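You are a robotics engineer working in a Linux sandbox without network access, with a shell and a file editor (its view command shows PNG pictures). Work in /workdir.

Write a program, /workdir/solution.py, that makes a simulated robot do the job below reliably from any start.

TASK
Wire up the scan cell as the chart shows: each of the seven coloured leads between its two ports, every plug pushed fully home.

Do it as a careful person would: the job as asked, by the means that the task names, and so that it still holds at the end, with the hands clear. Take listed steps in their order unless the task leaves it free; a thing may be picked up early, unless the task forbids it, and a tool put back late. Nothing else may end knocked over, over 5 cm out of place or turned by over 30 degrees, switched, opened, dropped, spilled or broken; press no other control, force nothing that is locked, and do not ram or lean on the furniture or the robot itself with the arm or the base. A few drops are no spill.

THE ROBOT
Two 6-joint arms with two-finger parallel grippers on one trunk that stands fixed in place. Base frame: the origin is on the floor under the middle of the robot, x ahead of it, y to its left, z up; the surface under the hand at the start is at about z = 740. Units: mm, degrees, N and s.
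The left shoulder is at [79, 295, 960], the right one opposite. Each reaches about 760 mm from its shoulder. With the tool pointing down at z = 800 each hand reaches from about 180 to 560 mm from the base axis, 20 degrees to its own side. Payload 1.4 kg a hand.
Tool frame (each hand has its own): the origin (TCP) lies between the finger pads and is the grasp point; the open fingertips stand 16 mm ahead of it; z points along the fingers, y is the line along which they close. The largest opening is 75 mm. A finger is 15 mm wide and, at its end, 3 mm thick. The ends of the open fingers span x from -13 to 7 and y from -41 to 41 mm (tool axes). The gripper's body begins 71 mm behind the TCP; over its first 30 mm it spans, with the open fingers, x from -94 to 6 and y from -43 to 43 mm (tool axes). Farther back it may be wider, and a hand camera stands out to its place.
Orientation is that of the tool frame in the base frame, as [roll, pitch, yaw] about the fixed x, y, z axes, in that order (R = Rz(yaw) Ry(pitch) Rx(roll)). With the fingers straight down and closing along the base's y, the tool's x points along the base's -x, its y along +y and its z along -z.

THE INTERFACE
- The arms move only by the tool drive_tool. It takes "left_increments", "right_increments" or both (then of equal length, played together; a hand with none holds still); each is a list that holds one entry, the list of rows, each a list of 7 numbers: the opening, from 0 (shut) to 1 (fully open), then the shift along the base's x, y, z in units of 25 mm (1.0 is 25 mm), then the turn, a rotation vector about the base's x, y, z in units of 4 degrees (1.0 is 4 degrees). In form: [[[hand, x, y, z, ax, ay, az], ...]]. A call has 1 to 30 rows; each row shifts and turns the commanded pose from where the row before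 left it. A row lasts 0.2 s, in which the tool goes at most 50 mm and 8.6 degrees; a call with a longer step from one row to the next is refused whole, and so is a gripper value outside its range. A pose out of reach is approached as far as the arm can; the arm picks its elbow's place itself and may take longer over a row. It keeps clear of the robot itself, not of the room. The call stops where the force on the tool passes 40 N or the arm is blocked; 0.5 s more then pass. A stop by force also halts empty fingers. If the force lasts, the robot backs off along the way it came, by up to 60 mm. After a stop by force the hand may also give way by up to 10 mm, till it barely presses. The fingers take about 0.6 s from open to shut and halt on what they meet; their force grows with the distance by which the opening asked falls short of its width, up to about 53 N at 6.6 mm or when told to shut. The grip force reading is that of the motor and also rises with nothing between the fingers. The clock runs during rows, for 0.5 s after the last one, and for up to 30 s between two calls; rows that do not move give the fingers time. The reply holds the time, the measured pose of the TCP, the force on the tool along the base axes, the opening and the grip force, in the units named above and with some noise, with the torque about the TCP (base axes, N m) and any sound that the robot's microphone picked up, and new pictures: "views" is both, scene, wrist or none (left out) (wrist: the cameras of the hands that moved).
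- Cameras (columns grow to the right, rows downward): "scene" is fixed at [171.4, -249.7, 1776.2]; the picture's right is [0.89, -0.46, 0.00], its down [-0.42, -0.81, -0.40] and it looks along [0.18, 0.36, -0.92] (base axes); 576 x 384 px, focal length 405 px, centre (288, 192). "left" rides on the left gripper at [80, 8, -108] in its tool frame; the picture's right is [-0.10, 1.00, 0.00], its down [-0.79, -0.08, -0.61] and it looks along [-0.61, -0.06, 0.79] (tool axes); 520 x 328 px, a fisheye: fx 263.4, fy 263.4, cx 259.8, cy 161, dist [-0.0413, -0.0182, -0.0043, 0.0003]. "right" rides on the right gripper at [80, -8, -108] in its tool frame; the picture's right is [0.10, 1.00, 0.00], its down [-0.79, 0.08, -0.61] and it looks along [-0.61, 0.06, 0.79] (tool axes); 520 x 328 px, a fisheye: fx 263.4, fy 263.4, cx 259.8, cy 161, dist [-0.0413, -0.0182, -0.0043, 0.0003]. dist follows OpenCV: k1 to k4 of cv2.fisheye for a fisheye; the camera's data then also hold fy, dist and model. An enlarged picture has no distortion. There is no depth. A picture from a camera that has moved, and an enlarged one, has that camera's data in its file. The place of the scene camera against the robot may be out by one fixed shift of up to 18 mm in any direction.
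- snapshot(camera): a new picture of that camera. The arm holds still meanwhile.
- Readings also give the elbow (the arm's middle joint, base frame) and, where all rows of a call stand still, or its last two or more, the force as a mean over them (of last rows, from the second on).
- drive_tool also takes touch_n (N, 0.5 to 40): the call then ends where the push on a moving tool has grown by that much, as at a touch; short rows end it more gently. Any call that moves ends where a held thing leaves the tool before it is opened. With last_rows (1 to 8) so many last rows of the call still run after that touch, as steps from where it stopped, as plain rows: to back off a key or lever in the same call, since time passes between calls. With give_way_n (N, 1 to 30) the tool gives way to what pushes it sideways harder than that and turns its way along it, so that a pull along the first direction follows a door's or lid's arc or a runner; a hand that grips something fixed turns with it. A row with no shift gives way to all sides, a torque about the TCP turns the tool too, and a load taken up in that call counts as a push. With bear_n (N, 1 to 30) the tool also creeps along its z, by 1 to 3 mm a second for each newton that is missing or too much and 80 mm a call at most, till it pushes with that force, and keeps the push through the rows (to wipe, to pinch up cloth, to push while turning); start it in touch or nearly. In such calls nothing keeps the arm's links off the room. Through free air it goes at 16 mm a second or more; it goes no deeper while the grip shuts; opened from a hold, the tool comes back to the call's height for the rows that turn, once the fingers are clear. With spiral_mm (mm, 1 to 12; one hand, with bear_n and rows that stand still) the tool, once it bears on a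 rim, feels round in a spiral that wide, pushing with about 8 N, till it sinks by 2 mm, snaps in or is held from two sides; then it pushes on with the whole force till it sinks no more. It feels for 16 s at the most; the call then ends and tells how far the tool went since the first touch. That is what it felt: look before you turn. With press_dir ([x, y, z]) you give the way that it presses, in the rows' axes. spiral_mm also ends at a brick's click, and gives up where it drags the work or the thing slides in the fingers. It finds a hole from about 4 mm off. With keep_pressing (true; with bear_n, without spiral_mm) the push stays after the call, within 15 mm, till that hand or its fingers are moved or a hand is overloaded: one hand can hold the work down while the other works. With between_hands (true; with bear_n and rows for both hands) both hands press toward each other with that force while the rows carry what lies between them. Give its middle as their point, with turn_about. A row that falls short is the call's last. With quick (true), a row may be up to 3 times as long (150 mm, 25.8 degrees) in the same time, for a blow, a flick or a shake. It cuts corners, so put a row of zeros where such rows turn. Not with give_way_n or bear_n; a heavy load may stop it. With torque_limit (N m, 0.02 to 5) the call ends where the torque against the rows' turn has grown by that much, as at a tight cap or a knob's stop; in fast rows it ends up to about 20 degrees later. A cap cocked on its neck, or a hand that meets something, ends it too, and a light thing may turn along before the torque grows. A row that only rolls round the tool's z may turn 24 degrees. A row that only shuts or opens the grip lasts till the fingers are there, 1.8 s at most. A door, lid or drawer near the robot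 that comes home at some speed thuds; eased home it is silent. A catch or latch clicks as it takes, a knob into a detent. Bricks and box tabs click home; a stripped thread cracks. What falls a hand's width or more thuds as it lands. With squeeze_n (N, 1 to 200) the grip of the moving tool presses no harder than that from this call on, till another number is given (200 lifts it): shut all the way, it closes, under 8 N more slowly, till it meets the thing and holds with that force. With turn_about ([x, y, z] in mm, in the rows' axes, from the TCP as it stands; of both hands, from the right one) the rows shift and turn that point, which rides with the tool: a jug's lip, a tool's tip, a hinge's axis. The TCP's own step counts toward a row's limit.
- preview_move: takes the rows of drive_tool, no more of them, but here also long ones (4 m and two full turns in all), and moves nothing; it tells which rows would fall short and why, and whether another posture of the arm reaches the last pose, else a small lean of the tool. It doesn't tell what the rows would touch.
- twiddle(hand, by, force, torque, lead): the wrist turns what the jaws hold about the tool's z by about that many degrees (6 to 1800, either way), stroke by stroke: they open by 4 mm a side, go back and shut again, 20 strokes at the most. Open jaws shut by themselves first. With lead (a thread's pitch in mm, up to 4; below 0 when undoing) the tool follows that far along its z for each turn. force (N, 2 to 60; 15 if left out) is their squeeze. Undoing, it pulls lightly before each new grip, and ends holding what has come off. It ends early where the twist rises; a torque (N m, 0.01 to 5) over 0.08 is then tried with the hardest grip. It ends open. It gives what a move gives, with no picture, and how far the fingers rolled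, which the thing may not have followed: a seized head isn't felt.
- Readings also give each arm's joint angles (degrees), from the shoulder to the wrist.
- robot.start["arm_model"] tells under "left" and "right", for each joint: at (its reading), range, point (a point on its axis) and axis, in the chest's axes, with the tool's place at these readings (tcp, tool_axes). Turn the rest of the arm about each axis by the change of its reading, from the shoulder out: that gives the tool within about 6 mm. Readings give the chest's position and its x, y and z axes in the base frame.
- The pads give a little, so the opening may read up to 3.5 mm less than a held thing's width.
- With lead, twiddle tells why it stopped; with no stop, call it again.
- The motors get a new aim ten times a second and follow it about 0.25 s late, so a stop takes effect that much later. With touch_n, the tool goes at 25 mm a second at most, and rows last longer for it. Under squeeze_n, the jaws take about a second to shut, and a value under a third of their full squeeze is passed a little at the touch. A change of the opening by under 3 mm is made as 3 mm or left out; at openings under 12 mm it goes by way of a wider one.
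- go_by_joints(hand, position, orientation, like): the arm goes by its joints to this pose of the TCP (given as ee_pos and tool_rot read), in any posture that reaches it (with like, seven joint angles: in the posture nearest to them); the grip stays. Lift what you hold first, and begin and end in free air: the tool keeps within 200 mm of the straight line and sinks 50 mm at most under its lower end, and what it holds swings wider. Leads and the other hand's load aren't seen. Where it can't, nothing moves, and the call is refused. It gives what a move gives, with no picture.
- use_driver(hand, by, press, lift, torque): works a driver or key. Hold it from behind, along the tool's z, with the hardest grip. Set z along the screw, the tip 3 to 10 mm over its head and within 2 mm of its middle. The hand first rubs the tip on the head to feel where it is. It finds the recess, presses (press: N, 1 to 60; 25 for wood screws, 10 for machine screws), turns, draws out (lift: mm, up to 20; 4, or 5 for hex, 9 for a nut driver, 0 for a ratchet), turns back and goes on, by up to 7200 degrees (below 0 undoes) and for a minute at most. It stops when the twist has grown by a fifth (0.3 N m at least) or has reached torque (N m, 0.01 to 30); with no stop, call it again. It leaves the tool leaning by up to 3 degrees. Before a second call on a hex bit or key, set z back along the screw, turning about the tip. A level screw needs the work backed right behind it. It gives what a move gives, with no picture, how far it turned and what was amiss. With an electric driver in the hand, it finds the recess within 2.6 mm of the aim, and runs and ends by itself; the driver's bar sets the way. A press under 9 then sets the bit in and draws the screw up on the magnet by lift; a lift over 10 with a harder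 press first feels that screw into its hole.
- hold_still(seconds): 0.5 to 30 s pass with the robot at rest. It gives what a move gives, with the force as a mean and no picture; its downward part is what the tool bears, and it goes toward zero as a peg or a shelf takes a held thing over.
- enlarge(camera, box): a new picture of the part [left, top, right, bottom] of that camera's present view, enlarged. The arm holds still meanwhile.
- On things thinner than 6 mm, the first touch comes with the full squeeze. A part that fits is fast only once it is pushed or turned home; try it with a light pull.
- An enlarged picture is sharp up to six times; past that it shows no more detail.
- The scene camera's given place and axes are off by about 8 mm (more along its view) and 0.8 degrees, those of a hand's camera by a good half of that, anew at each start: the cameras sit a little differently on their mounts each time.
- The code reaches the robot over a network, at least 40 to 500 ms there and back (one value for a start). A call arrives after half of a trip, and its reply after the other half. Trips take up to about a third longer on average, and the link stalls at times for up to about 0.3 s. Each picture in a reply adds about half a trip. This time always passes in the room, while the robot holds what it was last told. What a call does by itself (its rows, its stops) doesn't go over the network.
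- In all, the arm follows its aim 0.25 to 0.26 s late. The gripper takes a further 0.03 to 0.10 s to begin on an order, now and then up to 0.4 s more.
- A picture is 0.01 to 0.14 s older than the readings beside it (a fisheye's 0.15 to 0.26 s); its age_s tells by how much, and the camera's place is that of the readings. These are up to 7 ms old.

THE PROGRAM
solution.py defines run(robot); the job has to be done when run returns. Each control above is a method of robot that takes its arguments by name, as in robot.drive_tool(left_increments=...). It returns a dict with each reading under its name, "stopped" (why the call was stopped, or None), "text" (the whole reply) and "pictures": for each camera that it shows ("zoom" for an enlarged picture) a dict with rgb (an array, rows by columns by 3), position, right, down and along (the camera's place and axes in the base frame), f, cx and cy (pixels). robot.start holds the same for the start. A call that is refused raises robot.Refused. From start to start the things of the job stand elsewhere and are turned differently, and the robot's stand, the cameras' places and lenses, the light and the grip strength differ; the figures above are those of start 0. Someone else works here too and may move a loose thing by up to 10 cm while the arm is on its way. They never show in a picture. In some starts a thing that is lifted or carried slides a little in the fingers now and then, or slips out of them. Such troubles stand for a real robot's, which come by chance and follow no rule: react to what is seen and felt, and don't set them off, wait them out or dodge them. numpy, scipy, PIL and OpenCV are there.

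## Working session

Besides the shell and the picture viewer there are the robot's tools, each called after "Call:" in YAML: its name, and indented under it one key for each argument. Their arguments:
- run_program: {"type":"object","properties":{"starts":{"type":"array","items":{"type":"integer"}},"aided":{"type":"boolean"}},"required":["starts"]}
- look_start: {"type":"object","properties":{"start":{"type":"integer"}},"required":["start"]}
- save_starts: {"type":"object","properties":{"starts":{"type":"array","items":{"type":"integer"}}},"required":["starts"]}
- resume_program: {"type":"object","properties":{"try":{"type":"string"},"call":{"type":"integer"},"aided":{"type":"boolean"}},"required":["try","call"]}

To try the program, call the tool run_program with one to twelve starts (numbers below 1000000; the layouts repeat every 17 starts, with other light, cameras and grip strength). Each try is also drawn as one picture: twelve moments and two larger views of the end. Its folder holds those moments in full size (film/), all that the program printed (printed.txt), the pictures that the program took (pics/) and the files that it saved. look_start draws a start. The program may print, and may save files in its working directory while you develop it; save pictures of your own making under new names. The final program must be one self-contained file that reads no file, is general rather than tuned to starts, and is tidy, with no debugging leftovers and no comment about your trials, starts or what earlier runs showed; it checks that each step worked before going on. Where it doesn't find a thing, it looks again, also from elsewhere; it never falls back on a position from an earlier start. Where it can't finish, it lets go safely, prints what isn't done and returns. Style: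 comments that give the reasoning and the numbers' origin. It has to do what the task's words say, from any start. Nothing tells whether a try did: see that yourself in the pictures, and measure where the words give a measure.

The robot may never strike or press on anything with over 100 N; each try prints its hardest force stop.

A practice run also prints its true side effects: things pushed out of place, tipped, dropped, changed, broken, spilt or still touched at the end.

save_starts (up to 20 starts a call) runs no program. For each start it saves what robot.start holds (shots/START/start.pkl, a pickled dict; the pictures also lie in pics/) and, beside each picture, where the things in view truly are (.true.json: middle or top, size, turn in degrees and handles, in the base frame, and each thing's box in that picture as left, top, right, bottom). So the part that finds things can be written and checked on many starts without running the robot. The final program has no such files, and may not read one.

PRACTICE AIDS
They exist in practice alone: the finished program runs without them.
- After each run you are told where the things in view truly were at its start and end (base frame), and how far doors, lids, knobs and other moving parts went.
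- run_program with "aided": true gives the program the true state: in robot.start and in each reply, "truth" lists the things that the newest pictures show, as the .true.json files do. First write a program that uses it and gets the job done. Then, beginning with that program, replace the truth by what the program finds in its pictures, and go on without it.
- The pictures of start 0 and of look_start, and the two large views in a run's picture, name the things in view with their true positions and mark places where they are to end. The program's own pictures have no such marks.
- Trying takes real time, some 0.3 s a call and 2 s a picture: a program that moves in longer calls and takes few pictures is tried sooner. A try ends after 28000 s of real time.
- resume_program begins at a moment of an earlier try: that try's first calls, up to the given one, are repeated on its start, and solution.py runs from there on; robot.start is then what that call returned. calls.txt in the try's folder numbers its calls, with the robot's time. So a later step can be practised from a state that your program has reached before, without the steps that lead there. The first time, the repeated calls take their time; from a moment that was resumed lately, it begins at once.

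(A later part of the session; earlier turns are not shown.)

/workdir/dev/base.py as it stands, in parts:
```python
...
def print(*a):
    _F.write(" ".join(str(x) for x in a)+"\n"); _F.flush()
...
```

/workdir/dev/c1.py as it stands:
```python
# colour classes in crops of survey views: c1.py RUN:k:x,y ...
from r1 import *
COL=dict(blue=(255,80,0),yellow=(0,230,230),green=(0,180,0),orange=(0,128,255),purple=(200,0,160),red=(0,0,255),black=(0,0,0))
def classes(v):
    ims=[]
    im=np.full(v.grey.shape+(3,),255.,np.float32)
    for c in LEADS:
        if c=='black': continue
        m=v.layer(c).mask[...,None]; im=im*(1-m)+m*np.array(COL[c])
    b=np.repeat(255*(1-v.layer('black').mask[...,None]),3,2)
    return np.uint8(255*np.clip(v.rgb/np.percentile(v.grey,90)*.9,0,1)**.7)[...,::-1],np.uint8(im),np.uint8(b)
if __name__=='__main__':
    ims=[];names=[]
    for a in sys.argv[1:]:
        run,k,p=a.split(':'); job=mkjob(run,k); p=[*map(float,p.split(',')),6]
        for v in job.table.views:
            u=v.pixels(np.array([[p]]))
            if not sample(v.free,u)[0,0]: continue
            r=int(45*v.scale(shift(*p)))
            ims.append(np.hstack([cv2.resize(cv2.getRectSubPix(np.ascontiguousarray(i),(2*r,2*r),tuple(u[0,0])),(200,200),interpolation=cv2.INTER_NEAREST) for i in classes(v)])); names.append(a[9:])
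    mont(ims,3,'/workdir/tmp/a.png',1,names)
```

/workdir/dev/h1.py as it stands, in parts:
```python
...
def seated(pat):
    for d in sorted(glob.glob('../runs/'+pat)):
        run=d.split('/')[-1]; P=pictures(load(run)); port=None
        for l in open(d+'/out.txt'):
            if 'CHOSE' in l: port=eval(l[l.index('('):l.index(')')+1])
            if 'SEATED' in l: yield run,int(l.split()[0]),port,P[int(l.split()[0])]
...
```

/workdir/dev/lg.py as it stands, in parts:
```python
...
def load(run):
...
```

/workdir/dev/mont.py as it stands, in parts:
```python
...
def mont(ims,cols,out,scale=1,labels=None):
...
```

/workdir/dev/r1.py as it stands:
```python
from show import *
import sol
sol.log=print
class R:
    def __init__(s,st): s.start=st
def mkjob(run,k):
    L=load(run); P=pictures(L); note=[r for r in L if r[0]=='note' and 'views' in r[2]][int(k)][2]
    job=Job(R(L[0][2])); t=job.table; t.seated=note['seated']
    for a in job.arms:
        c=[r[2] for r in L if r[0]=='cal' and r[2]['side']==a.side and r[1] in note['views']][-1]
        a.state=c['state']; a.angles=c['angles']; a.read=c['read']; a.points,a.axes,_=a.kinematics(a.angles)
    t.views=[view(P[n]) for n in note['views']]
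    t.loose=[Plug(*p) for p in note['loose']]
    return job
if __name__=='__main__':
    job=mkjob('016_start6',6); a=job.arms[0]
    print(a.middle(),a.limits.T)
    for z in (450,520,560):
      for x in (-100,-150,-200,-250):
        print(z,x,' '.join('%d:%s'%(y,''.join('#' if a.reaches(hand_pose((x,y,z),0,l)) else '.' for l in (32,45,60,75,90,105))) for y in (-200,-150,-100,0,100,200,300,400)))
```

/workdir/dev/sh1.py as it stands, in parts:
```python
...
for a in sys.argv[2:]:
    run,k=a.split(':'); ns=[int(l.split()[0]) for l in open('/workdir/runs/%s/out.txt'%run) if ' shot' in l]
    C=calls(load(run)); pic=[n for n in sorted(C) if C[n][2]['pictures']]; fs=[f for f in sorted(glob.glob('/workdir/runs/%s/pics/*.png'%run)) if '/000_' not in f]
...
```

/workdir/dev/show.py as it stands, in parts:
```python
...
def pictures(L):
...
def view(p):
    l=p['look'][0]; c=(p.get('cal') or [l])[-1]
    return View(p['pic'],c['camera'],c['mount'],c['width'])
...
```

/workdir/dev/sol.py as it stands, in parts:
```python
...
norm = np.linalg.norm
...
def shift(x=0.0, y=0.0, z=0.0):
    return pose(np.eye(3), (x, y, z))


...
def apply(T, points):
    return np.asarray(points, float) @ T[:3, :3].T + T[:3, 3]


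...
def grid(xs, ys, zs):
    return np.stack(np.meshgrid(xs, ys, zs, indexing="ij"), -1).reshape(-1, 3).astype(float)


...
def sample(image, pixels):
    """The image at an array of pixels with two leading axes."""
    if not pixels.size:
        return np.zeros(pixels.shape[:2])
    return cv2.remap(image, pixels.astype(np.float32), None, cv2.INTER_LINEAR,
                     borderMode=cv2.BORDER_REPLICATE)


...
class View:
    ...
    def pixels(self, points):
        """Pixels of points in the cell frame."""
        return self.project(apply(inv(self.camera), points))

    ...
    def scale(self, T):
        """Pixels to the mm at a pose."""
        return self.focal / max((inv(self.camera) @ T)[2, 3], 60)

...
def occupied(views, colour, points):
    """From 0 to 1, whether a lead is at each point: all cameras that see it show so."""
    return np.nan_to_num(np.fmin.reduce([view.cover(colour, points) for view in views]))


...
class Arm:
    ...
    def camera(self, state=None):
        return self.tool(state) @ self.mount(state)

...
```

View /workdir/tmp/a.png

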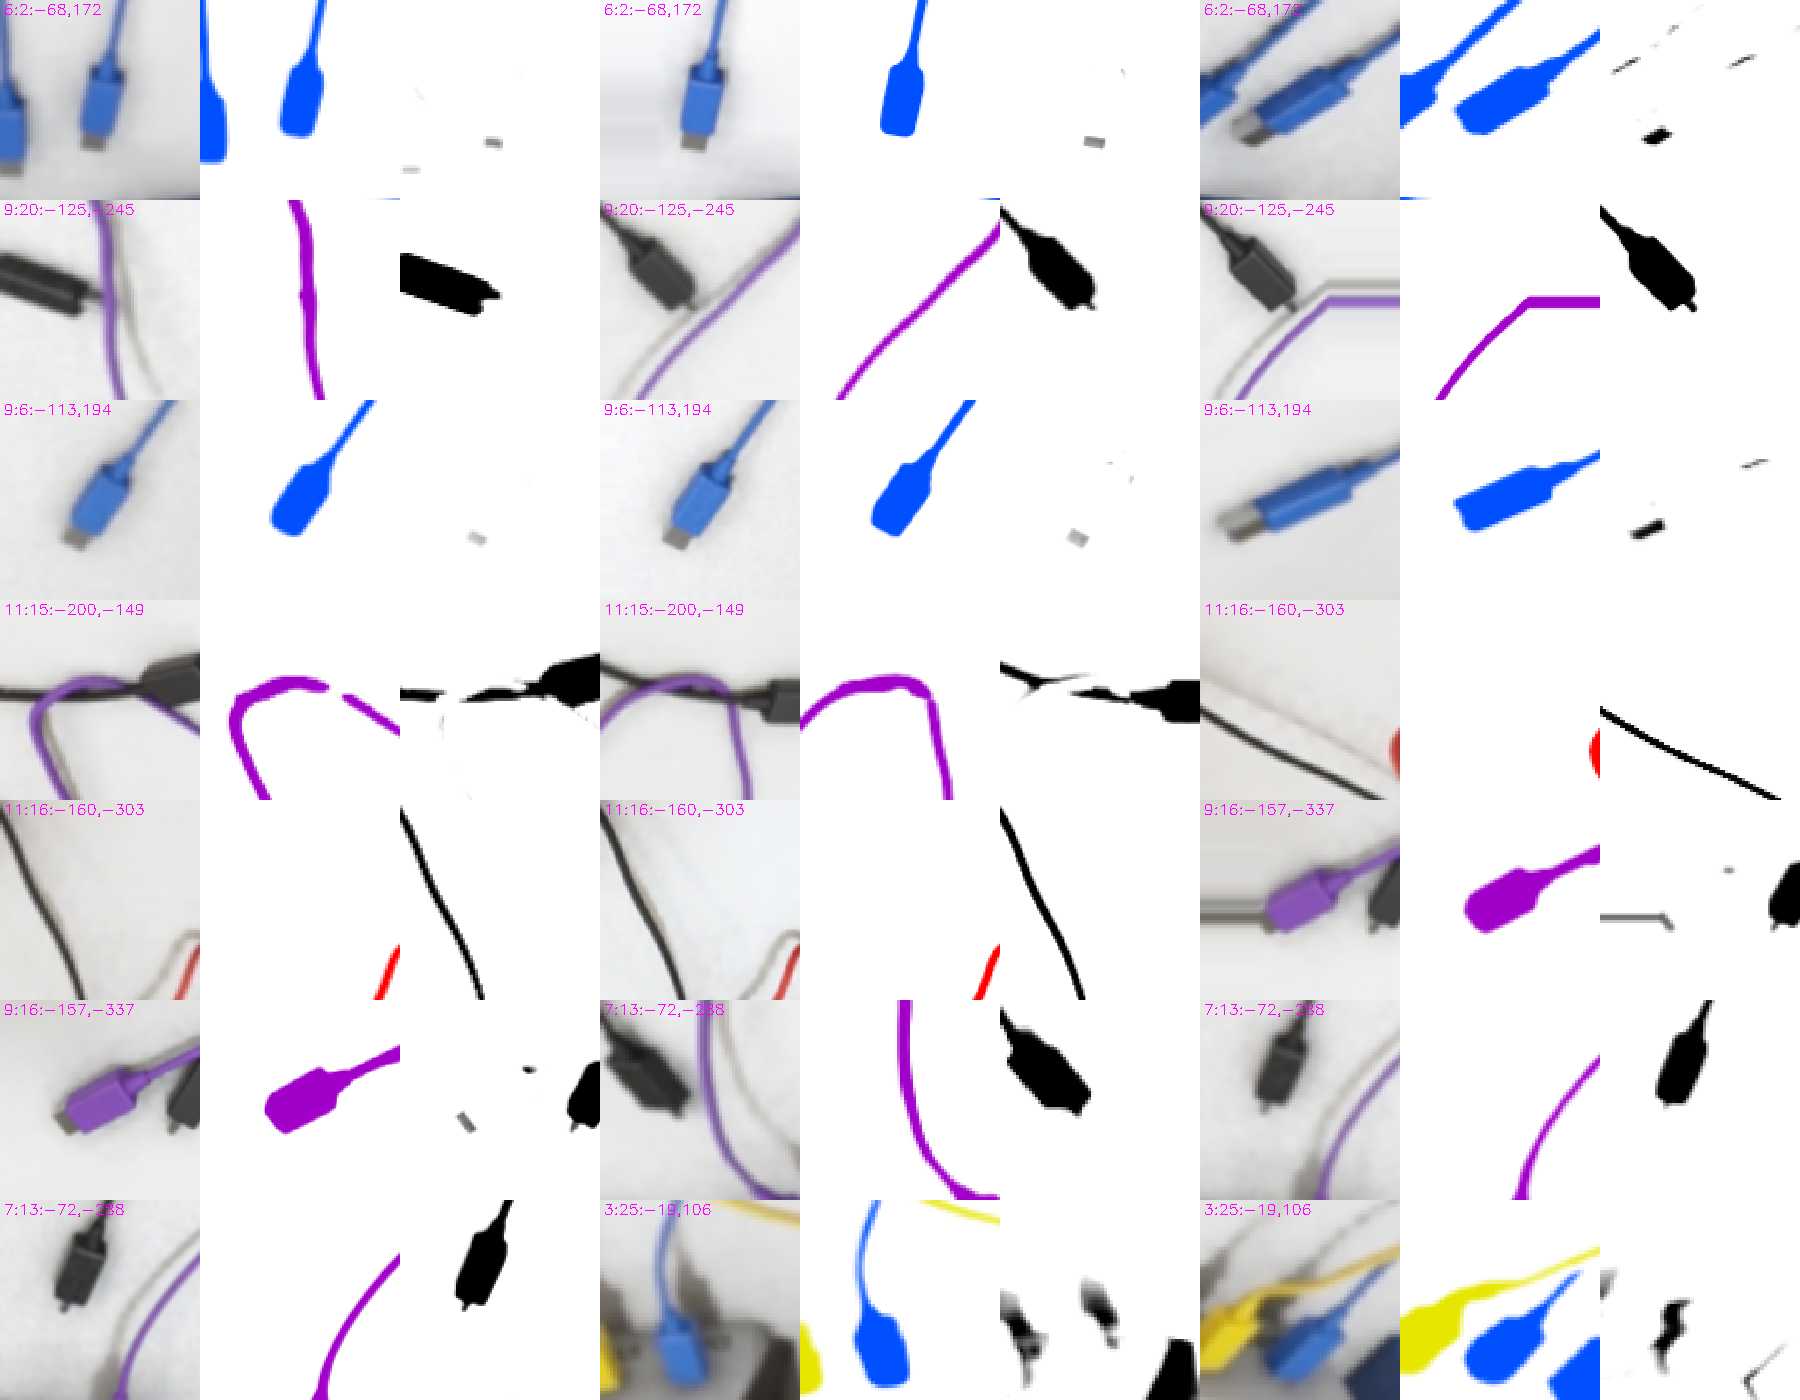

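```bash
cd /workdir/dev; grep -H "snag" ../runs/018_*/out.txt ../runs/016_*/out.txt | sed 's/..\/runs\///; s/\/out.txt//' | awk '{printf "%s %s %s; ", $1,$3,$4}'; cat > c2.py <<'E'
# snag pictures
from c1 import *
import glob
ims=[];names=[]
for f in sorted(glob.glob('../runs/018_*/out.txt'))+sorted(glob.glob('../runs/016_*/out.txt')):
    run=f.split('/')[2]; ls=[l.split() for l in open(f) if ' snag ' in l]; ls=[l for l in ls if float(l[3])>.06]
    if not ls: continue
    P=pictures(load(run))
    for l in ls:
        p=P[int(l[0])]; v=view(p); a,b,c=classes(v); a=a.copy()
        T=max(p['plug'],key=lambda g:g['match'])['T']
        for u in v.pixels(apply(T,grid(range(-22,9,2),range(-5,6,2),4))): cv2.circle(a,tuple(map(int,u)),1,(255,255,255),-1)
        ims.append(np.hstack([a,np.minimum(b,c)])); names.append(run[1:3]+'_'+run[9:]+':'+l[0]+' '+l[3])
mont(ims,4,'/workdir/tmp/a.png',.43,names)
E
python3 c2.py
```

```text
018_start11:57 0.95 0.01; 018_start11:146 0.98 0.00; 018_start11:268 1.03 0.02; 018_start11:316 1.02 0.00; 018_start11:470 1.03 0.00; 018_start11:494 1.04 0.00; 018_start12:99 1.00 0.00; 018_start12:257 1.09 0.00; 018_start12:382 1.04 0.00; 018_start12:405 1.17 0.00; 018_start14:330 0.44 0.35; 018_start14:364 0.35 0.23; 018_start14:423 0.93 0.00; 018_start14:510 1.09 0.00; 018_start3:63 0.95 0.00; 018_start3:286 1.10 0.00; 018_start3:356 0.65 0.00; 018_start3:400 1.16 0.00; 018_start3:421 1.16 0.00; 018_start3:474 1.04 0.00; 018_start3:502 0.84 0.00; 018_start3:589 0.87 0.00; 018_start3:634 0.41 0.03; 018_start3:666 0.90 0.08; 018_start3:695 1.10 0.00; 018_start3:718 0.99 0.00; 018_start3:743 0.78 0.00; 018_start6:64 0.85 0.12; 018_start6:98 0.76 0.15; 018_start6:419 0.30 0.31; 018_start6:453 0.30 0.38; 018_start6:483 0.93 0.00; 018_start6:507 1.00 0.00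; 018_start6:554 0.78 0.00; 018_start6:578 1.00 0.00; 018_start6:643 1.08 0.00; 018_start6:669 1.03 0.00; 018_start7:330 1.02 0.00; 018_start7:358 1.06 0.00; 018_start7:439 0.98 0.00; 018_start7:462 0.95 0.00; 018_start7:480 1.26 0.00; 018_start9:44 1.07 0.00; 018_start9:83 1.01 0.00; 018_start9:121 1.07 0.00; 018_start9:146 0.74 0.12; 018_start9:179 0.82 0.16; 018_start9:340 0.73 0.22; 018_start9:511 1.01 0.00; 016_start0:297 0.76 0.04; 016_start0:322 0.96 0.00; 016_start0:445 0.70 0.00; 016_start0:465 0.72 0.00; 016_start0:569 1.06 0.00; 016_start12:75 1.07 0.00; 016_start12:135 0.99 0.00; 016_start12:248 1.01 0.00; 016_start12:637 0.84 0.05; 016_start12:655 0.80 0.04; 016_start12:673 0.81 0.01; 016_start2:78 0.64 0.17; 016_start2:108 0.81 0.09; 016_start2:369 1.04 0.00; 016_start3:58 1.06 0.00; 016_start3:230 0.82 0.00; 016_start3:252 0.50 0.00; 016_start3:432 1.02 0.00; 016_start3:476 0.92 0.00; 016_start3:498 1.14 0.00; 016_start3:590 0.74 0.00; 016_start6:58 0.92 0.04; 016_start6:81 0.90 0.09; 016_start6:240 0.89 0.00; 016_start6:320 1.04 0.00; 016_start6:378 1.02 0.00; 016_start6:405 1.02 0.00; 016_start6:476 1.11 0.01; 016_start6:616 1.06 0.00; 016_start8:25 0.98 0.00; 016_start8:60 1.03 0.00; 016_start8:83 1.05 0.00; 016_start8:288 0.80 0.00; 016_start8:339 1.04 0.00; 016_start8:403 0.70 0.00; 016_start8:545 1.01 0.00; 
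```

View /workdir/tmp/a.png

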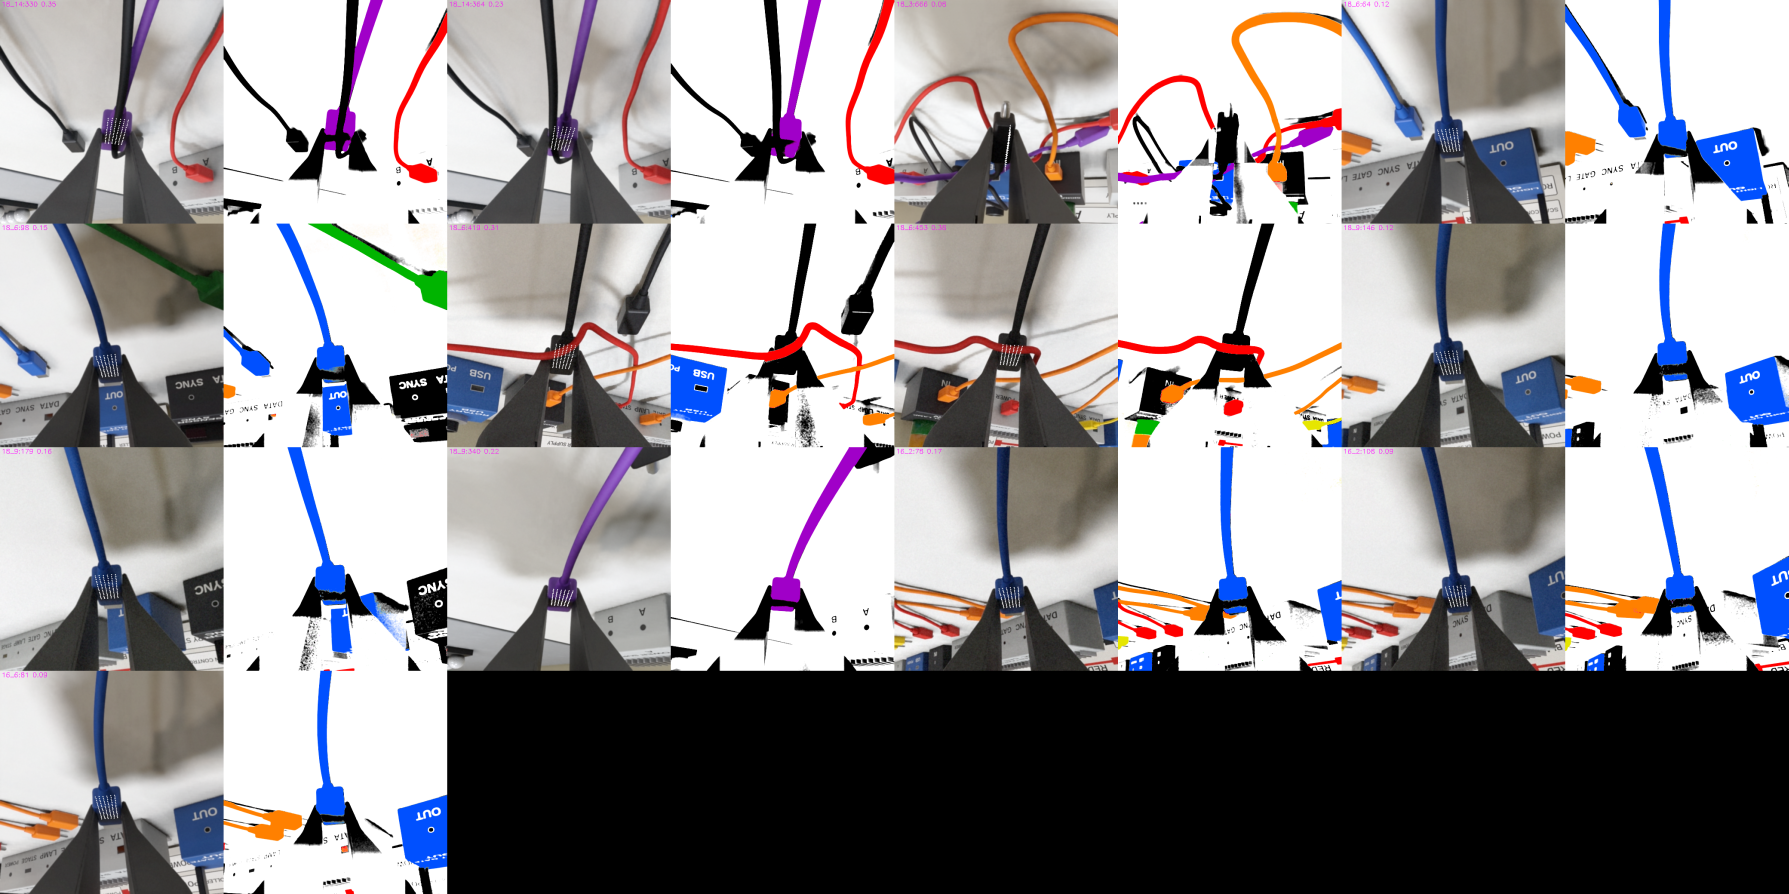

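```bash
cd /workdir/dev; cat > c3.py <<'E'
# crops of survey views: c3.py cols radius RUN:k:x,y ...
from r1 import *
ims=[];names=[]
for a in sys.argv[3:]:
    run,k,p=a.split(':'); p=[*map(float,p.split(',')),6]
    L=load(run); P=pictures(L); notes=[r for r in L if r[0]=='note' and 'views' in r[2]]
    for k in k.split(','):
        vs=[view(P[n]) for n in notes[int(k)][2]['views']]
        v=min((v for v in vs if sample(v.free,v.pixels(np.array([[p]])))[0,0]),key=lambda v:norm(v.camera[:3,3]-p)+.3*norm(v.pixels(p)-v.grey.shape[::-1]*np.array(.5)))
        r=int(float(sys.argv[2])*v.scale(shift(*p)))
        im=np.uint8(255*np.clip(v.rgb/np.percentile(v.grey,90)*.9,0,1)**.55)[...,::-1]
        ims.append(cv2.resize(cv2.getRectSubPix(np.ascontiguousarray(im),(2*r,2*r),tuple(v.pixels(p))),(420,420),interpolation=cv2.INTER_CUBIC)[::-1,::-1].copy()); names.append(run[9:]+':'+k)
mont(ims,int(sys.argv[1]),'/workdir/tmp/a.png',1,names)
E
python3 c3.py 4 110 018_start3:7,8,9,10,15,16,19,21:-190,-240
```

```text
(no output)
```

View /workdir/tmp/a.png

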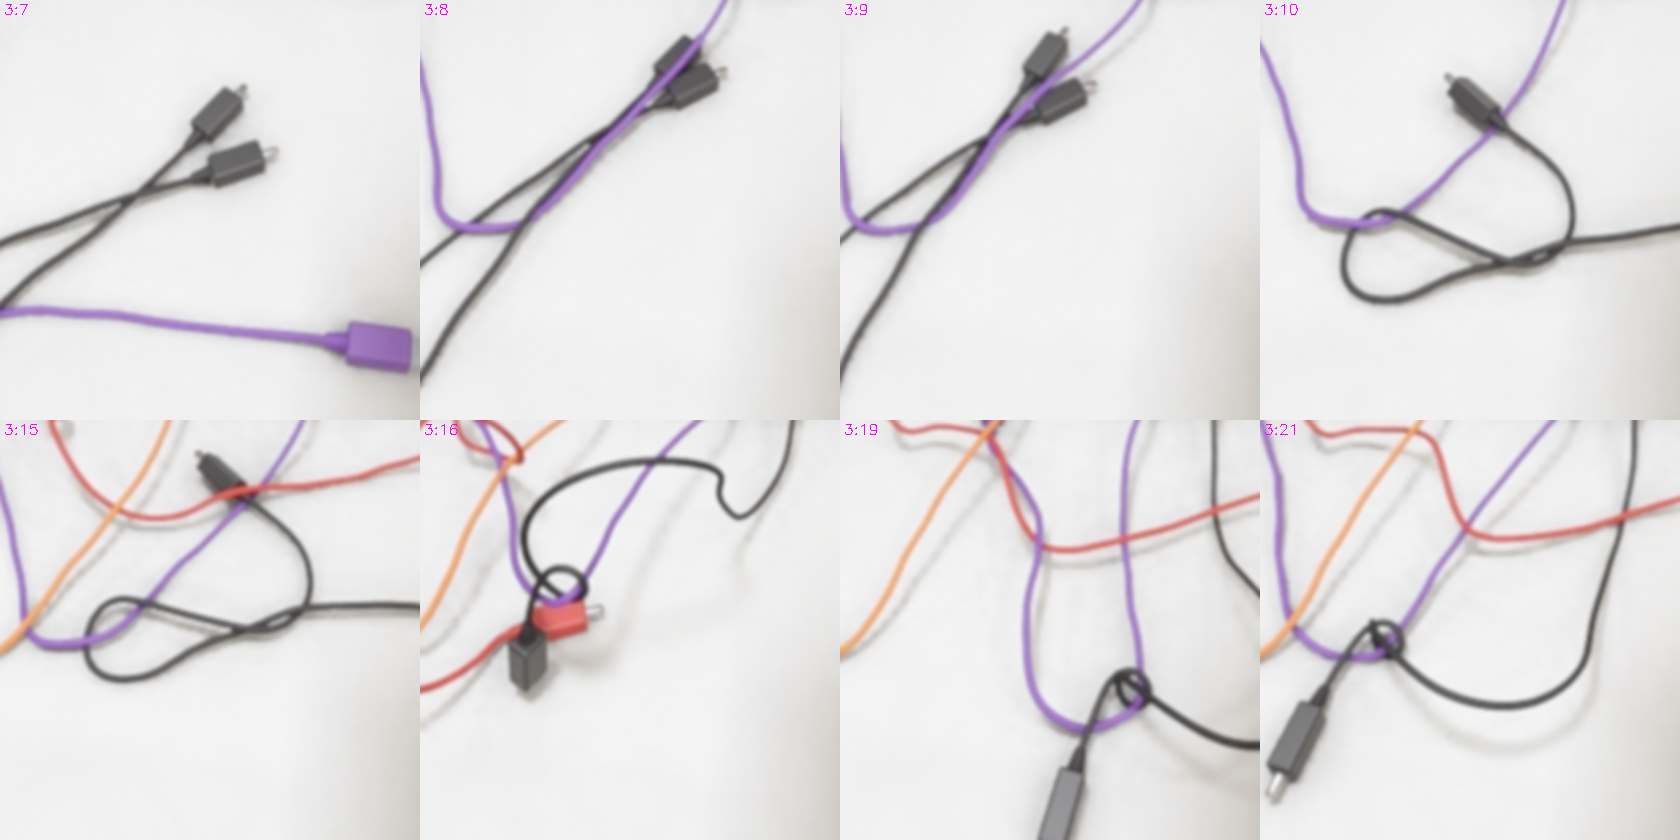

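```bash
cd /workdir/dev; python3 top.py 4 0.42 018_start9:9,10 018_start12:4,5 018_start14:6,7 018_start11:5,6 018_start14:14-16,19,20 018_start7:19-23 018_start11:12-17
```

```text
(no output)
```

View /workdir/tmp/a.png

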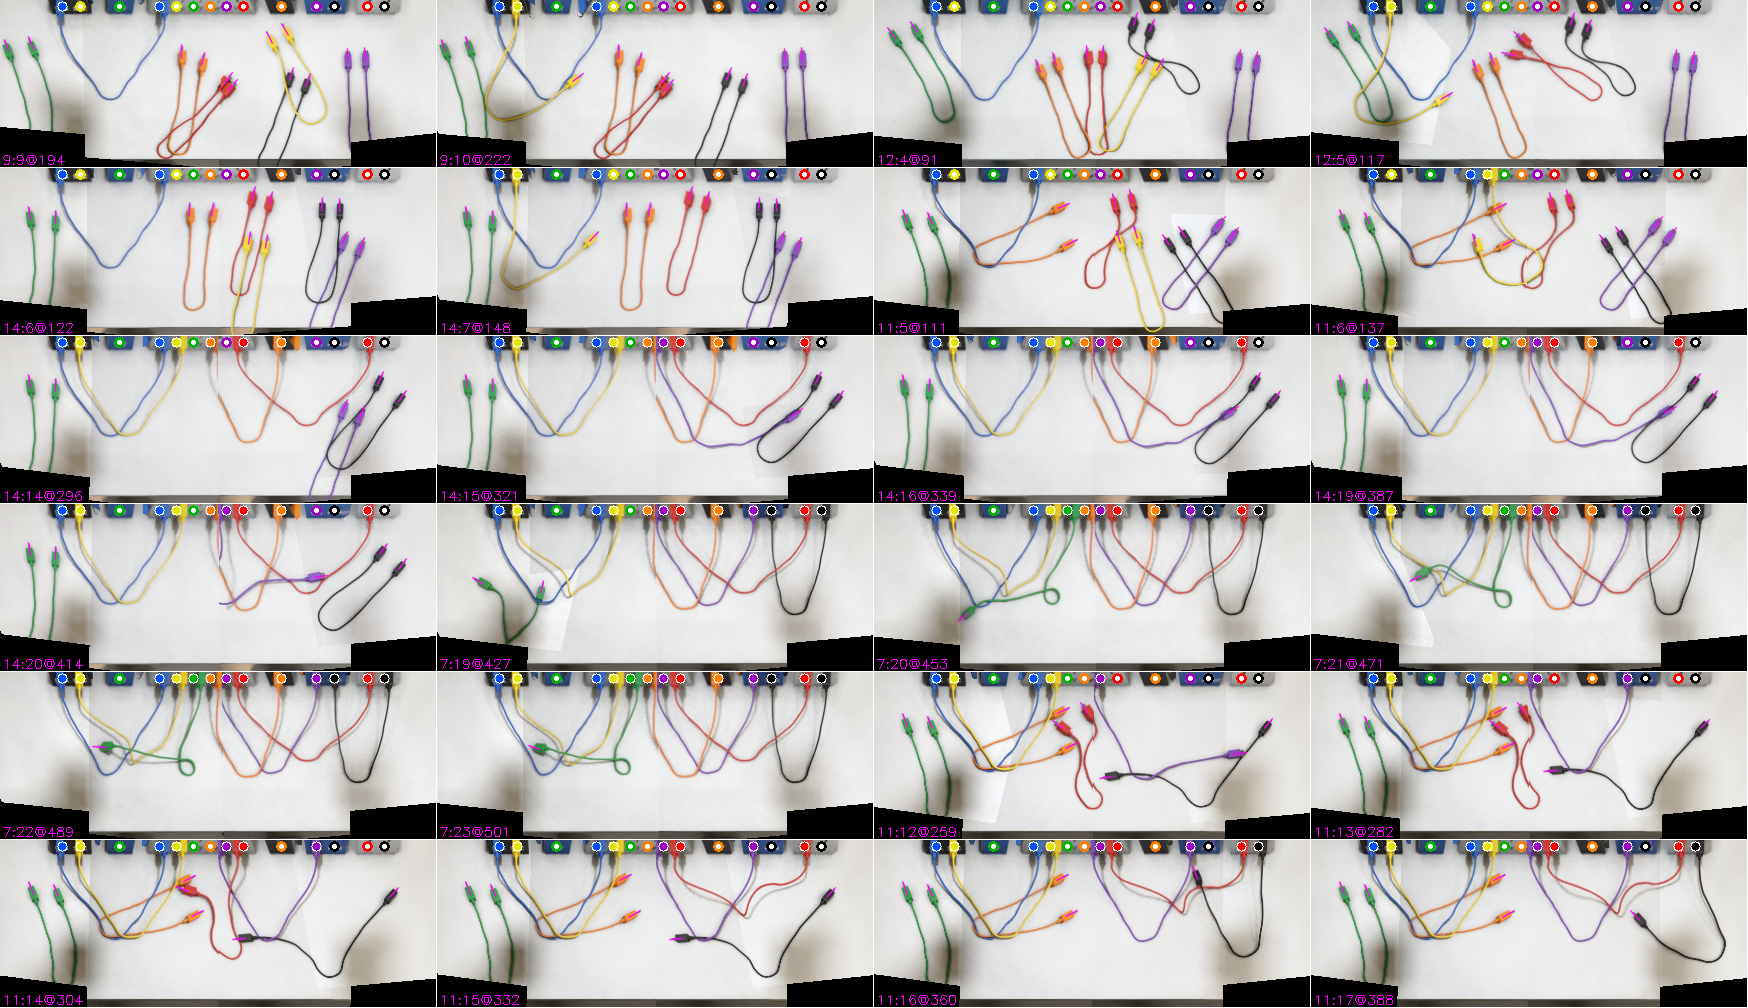

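```bash
cd /workdir/dev
cat > c4.py <<'E'
from c1 import *
import glob
for f in sorted(glob.glob('../runs/018_*/out.txt'))+sorted(glob.glob('../runs/016_*/out.txt')):
    run=f.split('/')[2]; ls=[l.split() for l in open(f) if ' snag ' in l]; ls=[l for l in ls if float(l[3])>.03]
    if not ls: continue
    P=pictures(load(run))
    for l in ls:
        p=P[int(l[0])]; v=view(p); g=max(p['plug'],key=lambda g:g['match']); c=g['colour']
        pts=apply(g['T'],grid(range(-22,9,2),range(-5,6,2),4))[None]
        own=occupied([v],c,pts); bl=occupied([v],'black',pts)*(own==0)>.5
        if not bl.any(): continue
        rgb=sample(v.rgb,v.pixels(pts))
        print(run,l[0],c,l[3],'own',np.median(rgb[own>.9],0).round(),'black',np.percentile(rgb[bl],25,0).round(),np.median(rgb[bl],0).round())
E
python3 c4.py
```

```text
018_start14 330 purple 0.35 own [27. 14. 40.] black [3. 3. 3.] [5. 5. 5.]
018_start14 364 purple 0.23 own [19. 11. 31.] black [1. 1. 1.] [2. 2. 2.]
018_start6 64 blue 0.12 own [10. 14. 37.] black [10. 11. 14.] [11. 11. 14.]
018_start6 98 blue 0.15 own [ 6. 11. 30.] black [10. 11. 13.] [11. 11. 14.]
018_start9 146 blue 0.12 own [ 5. 10. 26.] black [10. 11. 12.] [11. 11. 14.]
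018_start9 179 blue 0.16 own [ 7. 12. 33.] black [ 9. 10. 12.] [10. 10. 12.]
018_start9 340 purple 0.22 own [20.  8. 37.] black [10.  8.  7.] [11.  8.  8.]
016_start0 297 purple 0.04 own [13.  6. 24.] black [6. 4. 5.] [6. 5. 5.]
016_start2 78 blue 0.17 own [ 5. 10. 30.] black [5. 5. 7.] [5. 6. 7.]
016_start2 108 blue 0.09 own [ 4. 10. 29.] black [5. 4. 6.] [5. 6. 7.]
016_start6 58 blue 0.04 own [ 8. 12. 32.] black [ 8.  9. 12.] [ 9.  9. 12.]
016_start6 81 blue 0.09 own [10. 14. 36.] black [11. 12. 15.] [11. 12. 15.]
```

```bash
cd /workdir; cat src/20_shapes.py | sed -n 110,203p; cat dev/r3.py
```

```text
        top.append(print_edges(label, (9, y + off_centre, DEVICE_HEIGHT), (1, 0, 0),
                               height, contrast))
        connector = LEADS[PORT_COLOUR[name, label]].connector
        if connector.keyed:
            out = np.repeat([(0, 1, 0), (0, 0, 1), (0, -1, 0), (0, 0, -1)], 6, 0)
            ring = out + out[:, [0, 2, 1]] * np.tile(np.linspace(-0.7, 0.7, 6), 4)[:, None]
        else:
            ring = out = np.c_[np.zeros(24), arc(0, 0, 1, 1, 0, 345)]
        # On grey the 0.95 mm rim does not show, but the darker hole in it does.
        half = np.r_[0, connector.rim] / 2 - 0.95 * device.light
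        front.append(edges((0, y, PORT_HEIGHT) + ring * half, np.cross(out, (1, 0, 0)),
                           -contrast * out))
    return np.vstack(front), np.vstack(top)


def row_shape(eye):
    """The six devices as seen from eye."""
    parts = []
    for name, device in DEVICES.items():
        half = np.array([DEVICE_DEPTH, device.width, DEVICE_HEIGHT]) / 2
        middle = np.array([half[0], device.y, half[2]])
        box = box_outline(half, DEVICE_ROUNDING, eye - middle, 1.5)
        box[:, :3] += middle
        if device.light:
            box[:, 6:9] = 0   # may be lighter or darker than the table
        # Farther back, flanges, fins and fittings break the outline.
        parts.append(box[(box[:, 0] < 4) | ((box[:, 0] < 40) & (box[:, 2] > half[2]))])
        front, top = device_markings(name)
        parts.append(front)
        if eye[2] - DEVICE_HEIGHT > 0.25 * abs(eye[0]):   # at a flatter view the top smears
            parts.append(top)
    return np.vstack(parts)


def plug_shape(eye, inset=0.18):
    """A plug's body and boot as seen from eye. The nose mirrors its surroundings,
    so it has no edges to rely on. The body's rounded edges fade out early, by inset."""
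    body = box_outline(BODY - inset, 1.8, eye, 0.8)
    ray = unit(body[:, :3] - eye)
    nearest = body[:, :3] - ray * (np.sum(body[:, 1:3] * ray[:, 1:], 1)
                                   / np.sum(ray[:, 1:] ** 2, 1))[:, None]
    hidden = np.interp(nearest[:, 0], (-28, -15, -12), (3.5, 5, 0))   # radius of cable and boot
    parts = [body[norm(nearest[:, 1:], axis=1) > hidden]]
    across = unit(np.cross((1, 0, 0), eye))
    part = np.linspace(0.1, 0.9, 10)[:, None]
    for out in (across, -across):
        points = (BODY[0] + part * BOOT) * np.array([-1, 0, 0]) + out * (4.7 - 1.7 * part)
        ray = unit(points - eye)
        cuts = np.sort([(s * (BODY + 0.5) - points) / (ray + 1e-9) for s in (-1, 1)], 0)
        beside_body = cuts[0].max(1) > cuts[1].min(1)
        parts.append(edges(points[beside_body], unit(points[1] - points[0]), out))
    return np.vstack(parts)


PLUG_HULL = np.vstack([grid((-16, 16), (-9, 9), (-7.5, 7.5)), grid((-30, 27), (-4, 4), (-3, 3))])
PLUG_CORNERS = grid(*np.outer(BODY - 0.6, (-1, 1)))
PLUG_CORE = np.vstack([grid(range(-12, 13, 4), (-5, 0, 5), 0), grid(range(-28, -15, 2), 0, 0)])
PLUG_TAIL = grid(range(-34, -21, 2), 0, 0)

# A finger's outline as its camera sees it, from the front edge of the pad round
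# the tip to the outer ridge: tool frame, with y counted outward from the pad.
FINGER = np.array([(-26, 0, -11), (-16.5, 0, 2), (-5.5, 0, 15.5), (5.5, 0, 16),
                   (5.5, 2.4, 16), (5.2, 6.7, -11), (8.4, 23.5, -52.7)])


def open_fingers_shape(_eye):
    parts = []
    for side in (1, -1):
        line = (FINGER + (0, FULL_OPENING / 2, 0)) * (1, side, 1)
        outward = [(-1, 0, 1), (-1, 0, 1), (0, 0, 1), (0, 0, 1), (0, side, 0), (0, side, 0)]
        for a, b, out in zip(line, line[1:], outward):
            parts.append(edges(np.linspace(a, b, 22)[3:-3], unit(b - a), np.array(out)))
    return np.vstack(parts)


def hand_hulls(opening):
    """Convex point sets, in the tool frame, that cover the hand in its own camera."""
    root = np.array([(15, 20, -67), (12, 0, -67), (-66, 0, -67), (-10, 34, -67), (8, 0, -11)])
    hulls = [(piece + (0, opening / 2, 0)) * (1, side, 1) for side in (1, -1)
             for piece in (np.vstack([FINGER[:6], root[4:]]), np.vstack([FINGER[[0, 5, 6]], root]))]
    return hulls + [grid((-94, 15), range(-60, 61, 20), (-66, -130))]


@lru_cache(None)
def hand_surface(opening):
    """Points all over the fingers, the gripper's body and the camera, in the tool frame."""
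    z = np.r_[16:-12:-3, -16:-70:-6]
    front = np.interp(z, (-70, -13, 2, 16), (-67, -27.5, -16.5, -5.5))
    ridge = np.interp(z, FINGER[:3:-1, 2], FINGER[:3:-1, 1])
    finger = np.vstack([np.c_[front + part * (TIP[0] - front), opening / 2 + y, z]
                        for part in (0, 0.5, 1) for y in (0 * z, 2.4 + part * (ridge - 2.4))])
    return np.vstack([finger, finger * (1, -1, 1), grid((-94, -44, 6), (-45, 45), (-71, -110)),
                      grid((40, 70, 105), (-30, 0, 30), (-90, -130))])

from r1 import *
for arg in sys.argv[1:]:
    job=mkjob(*arg.split(':')); job.take=lambda *a:False; job.tow=lambda *a:print('tow')
    order=choose_order(job.table,job.setbacks); print(arg,order); job.step(order); print(job.crossing)
```

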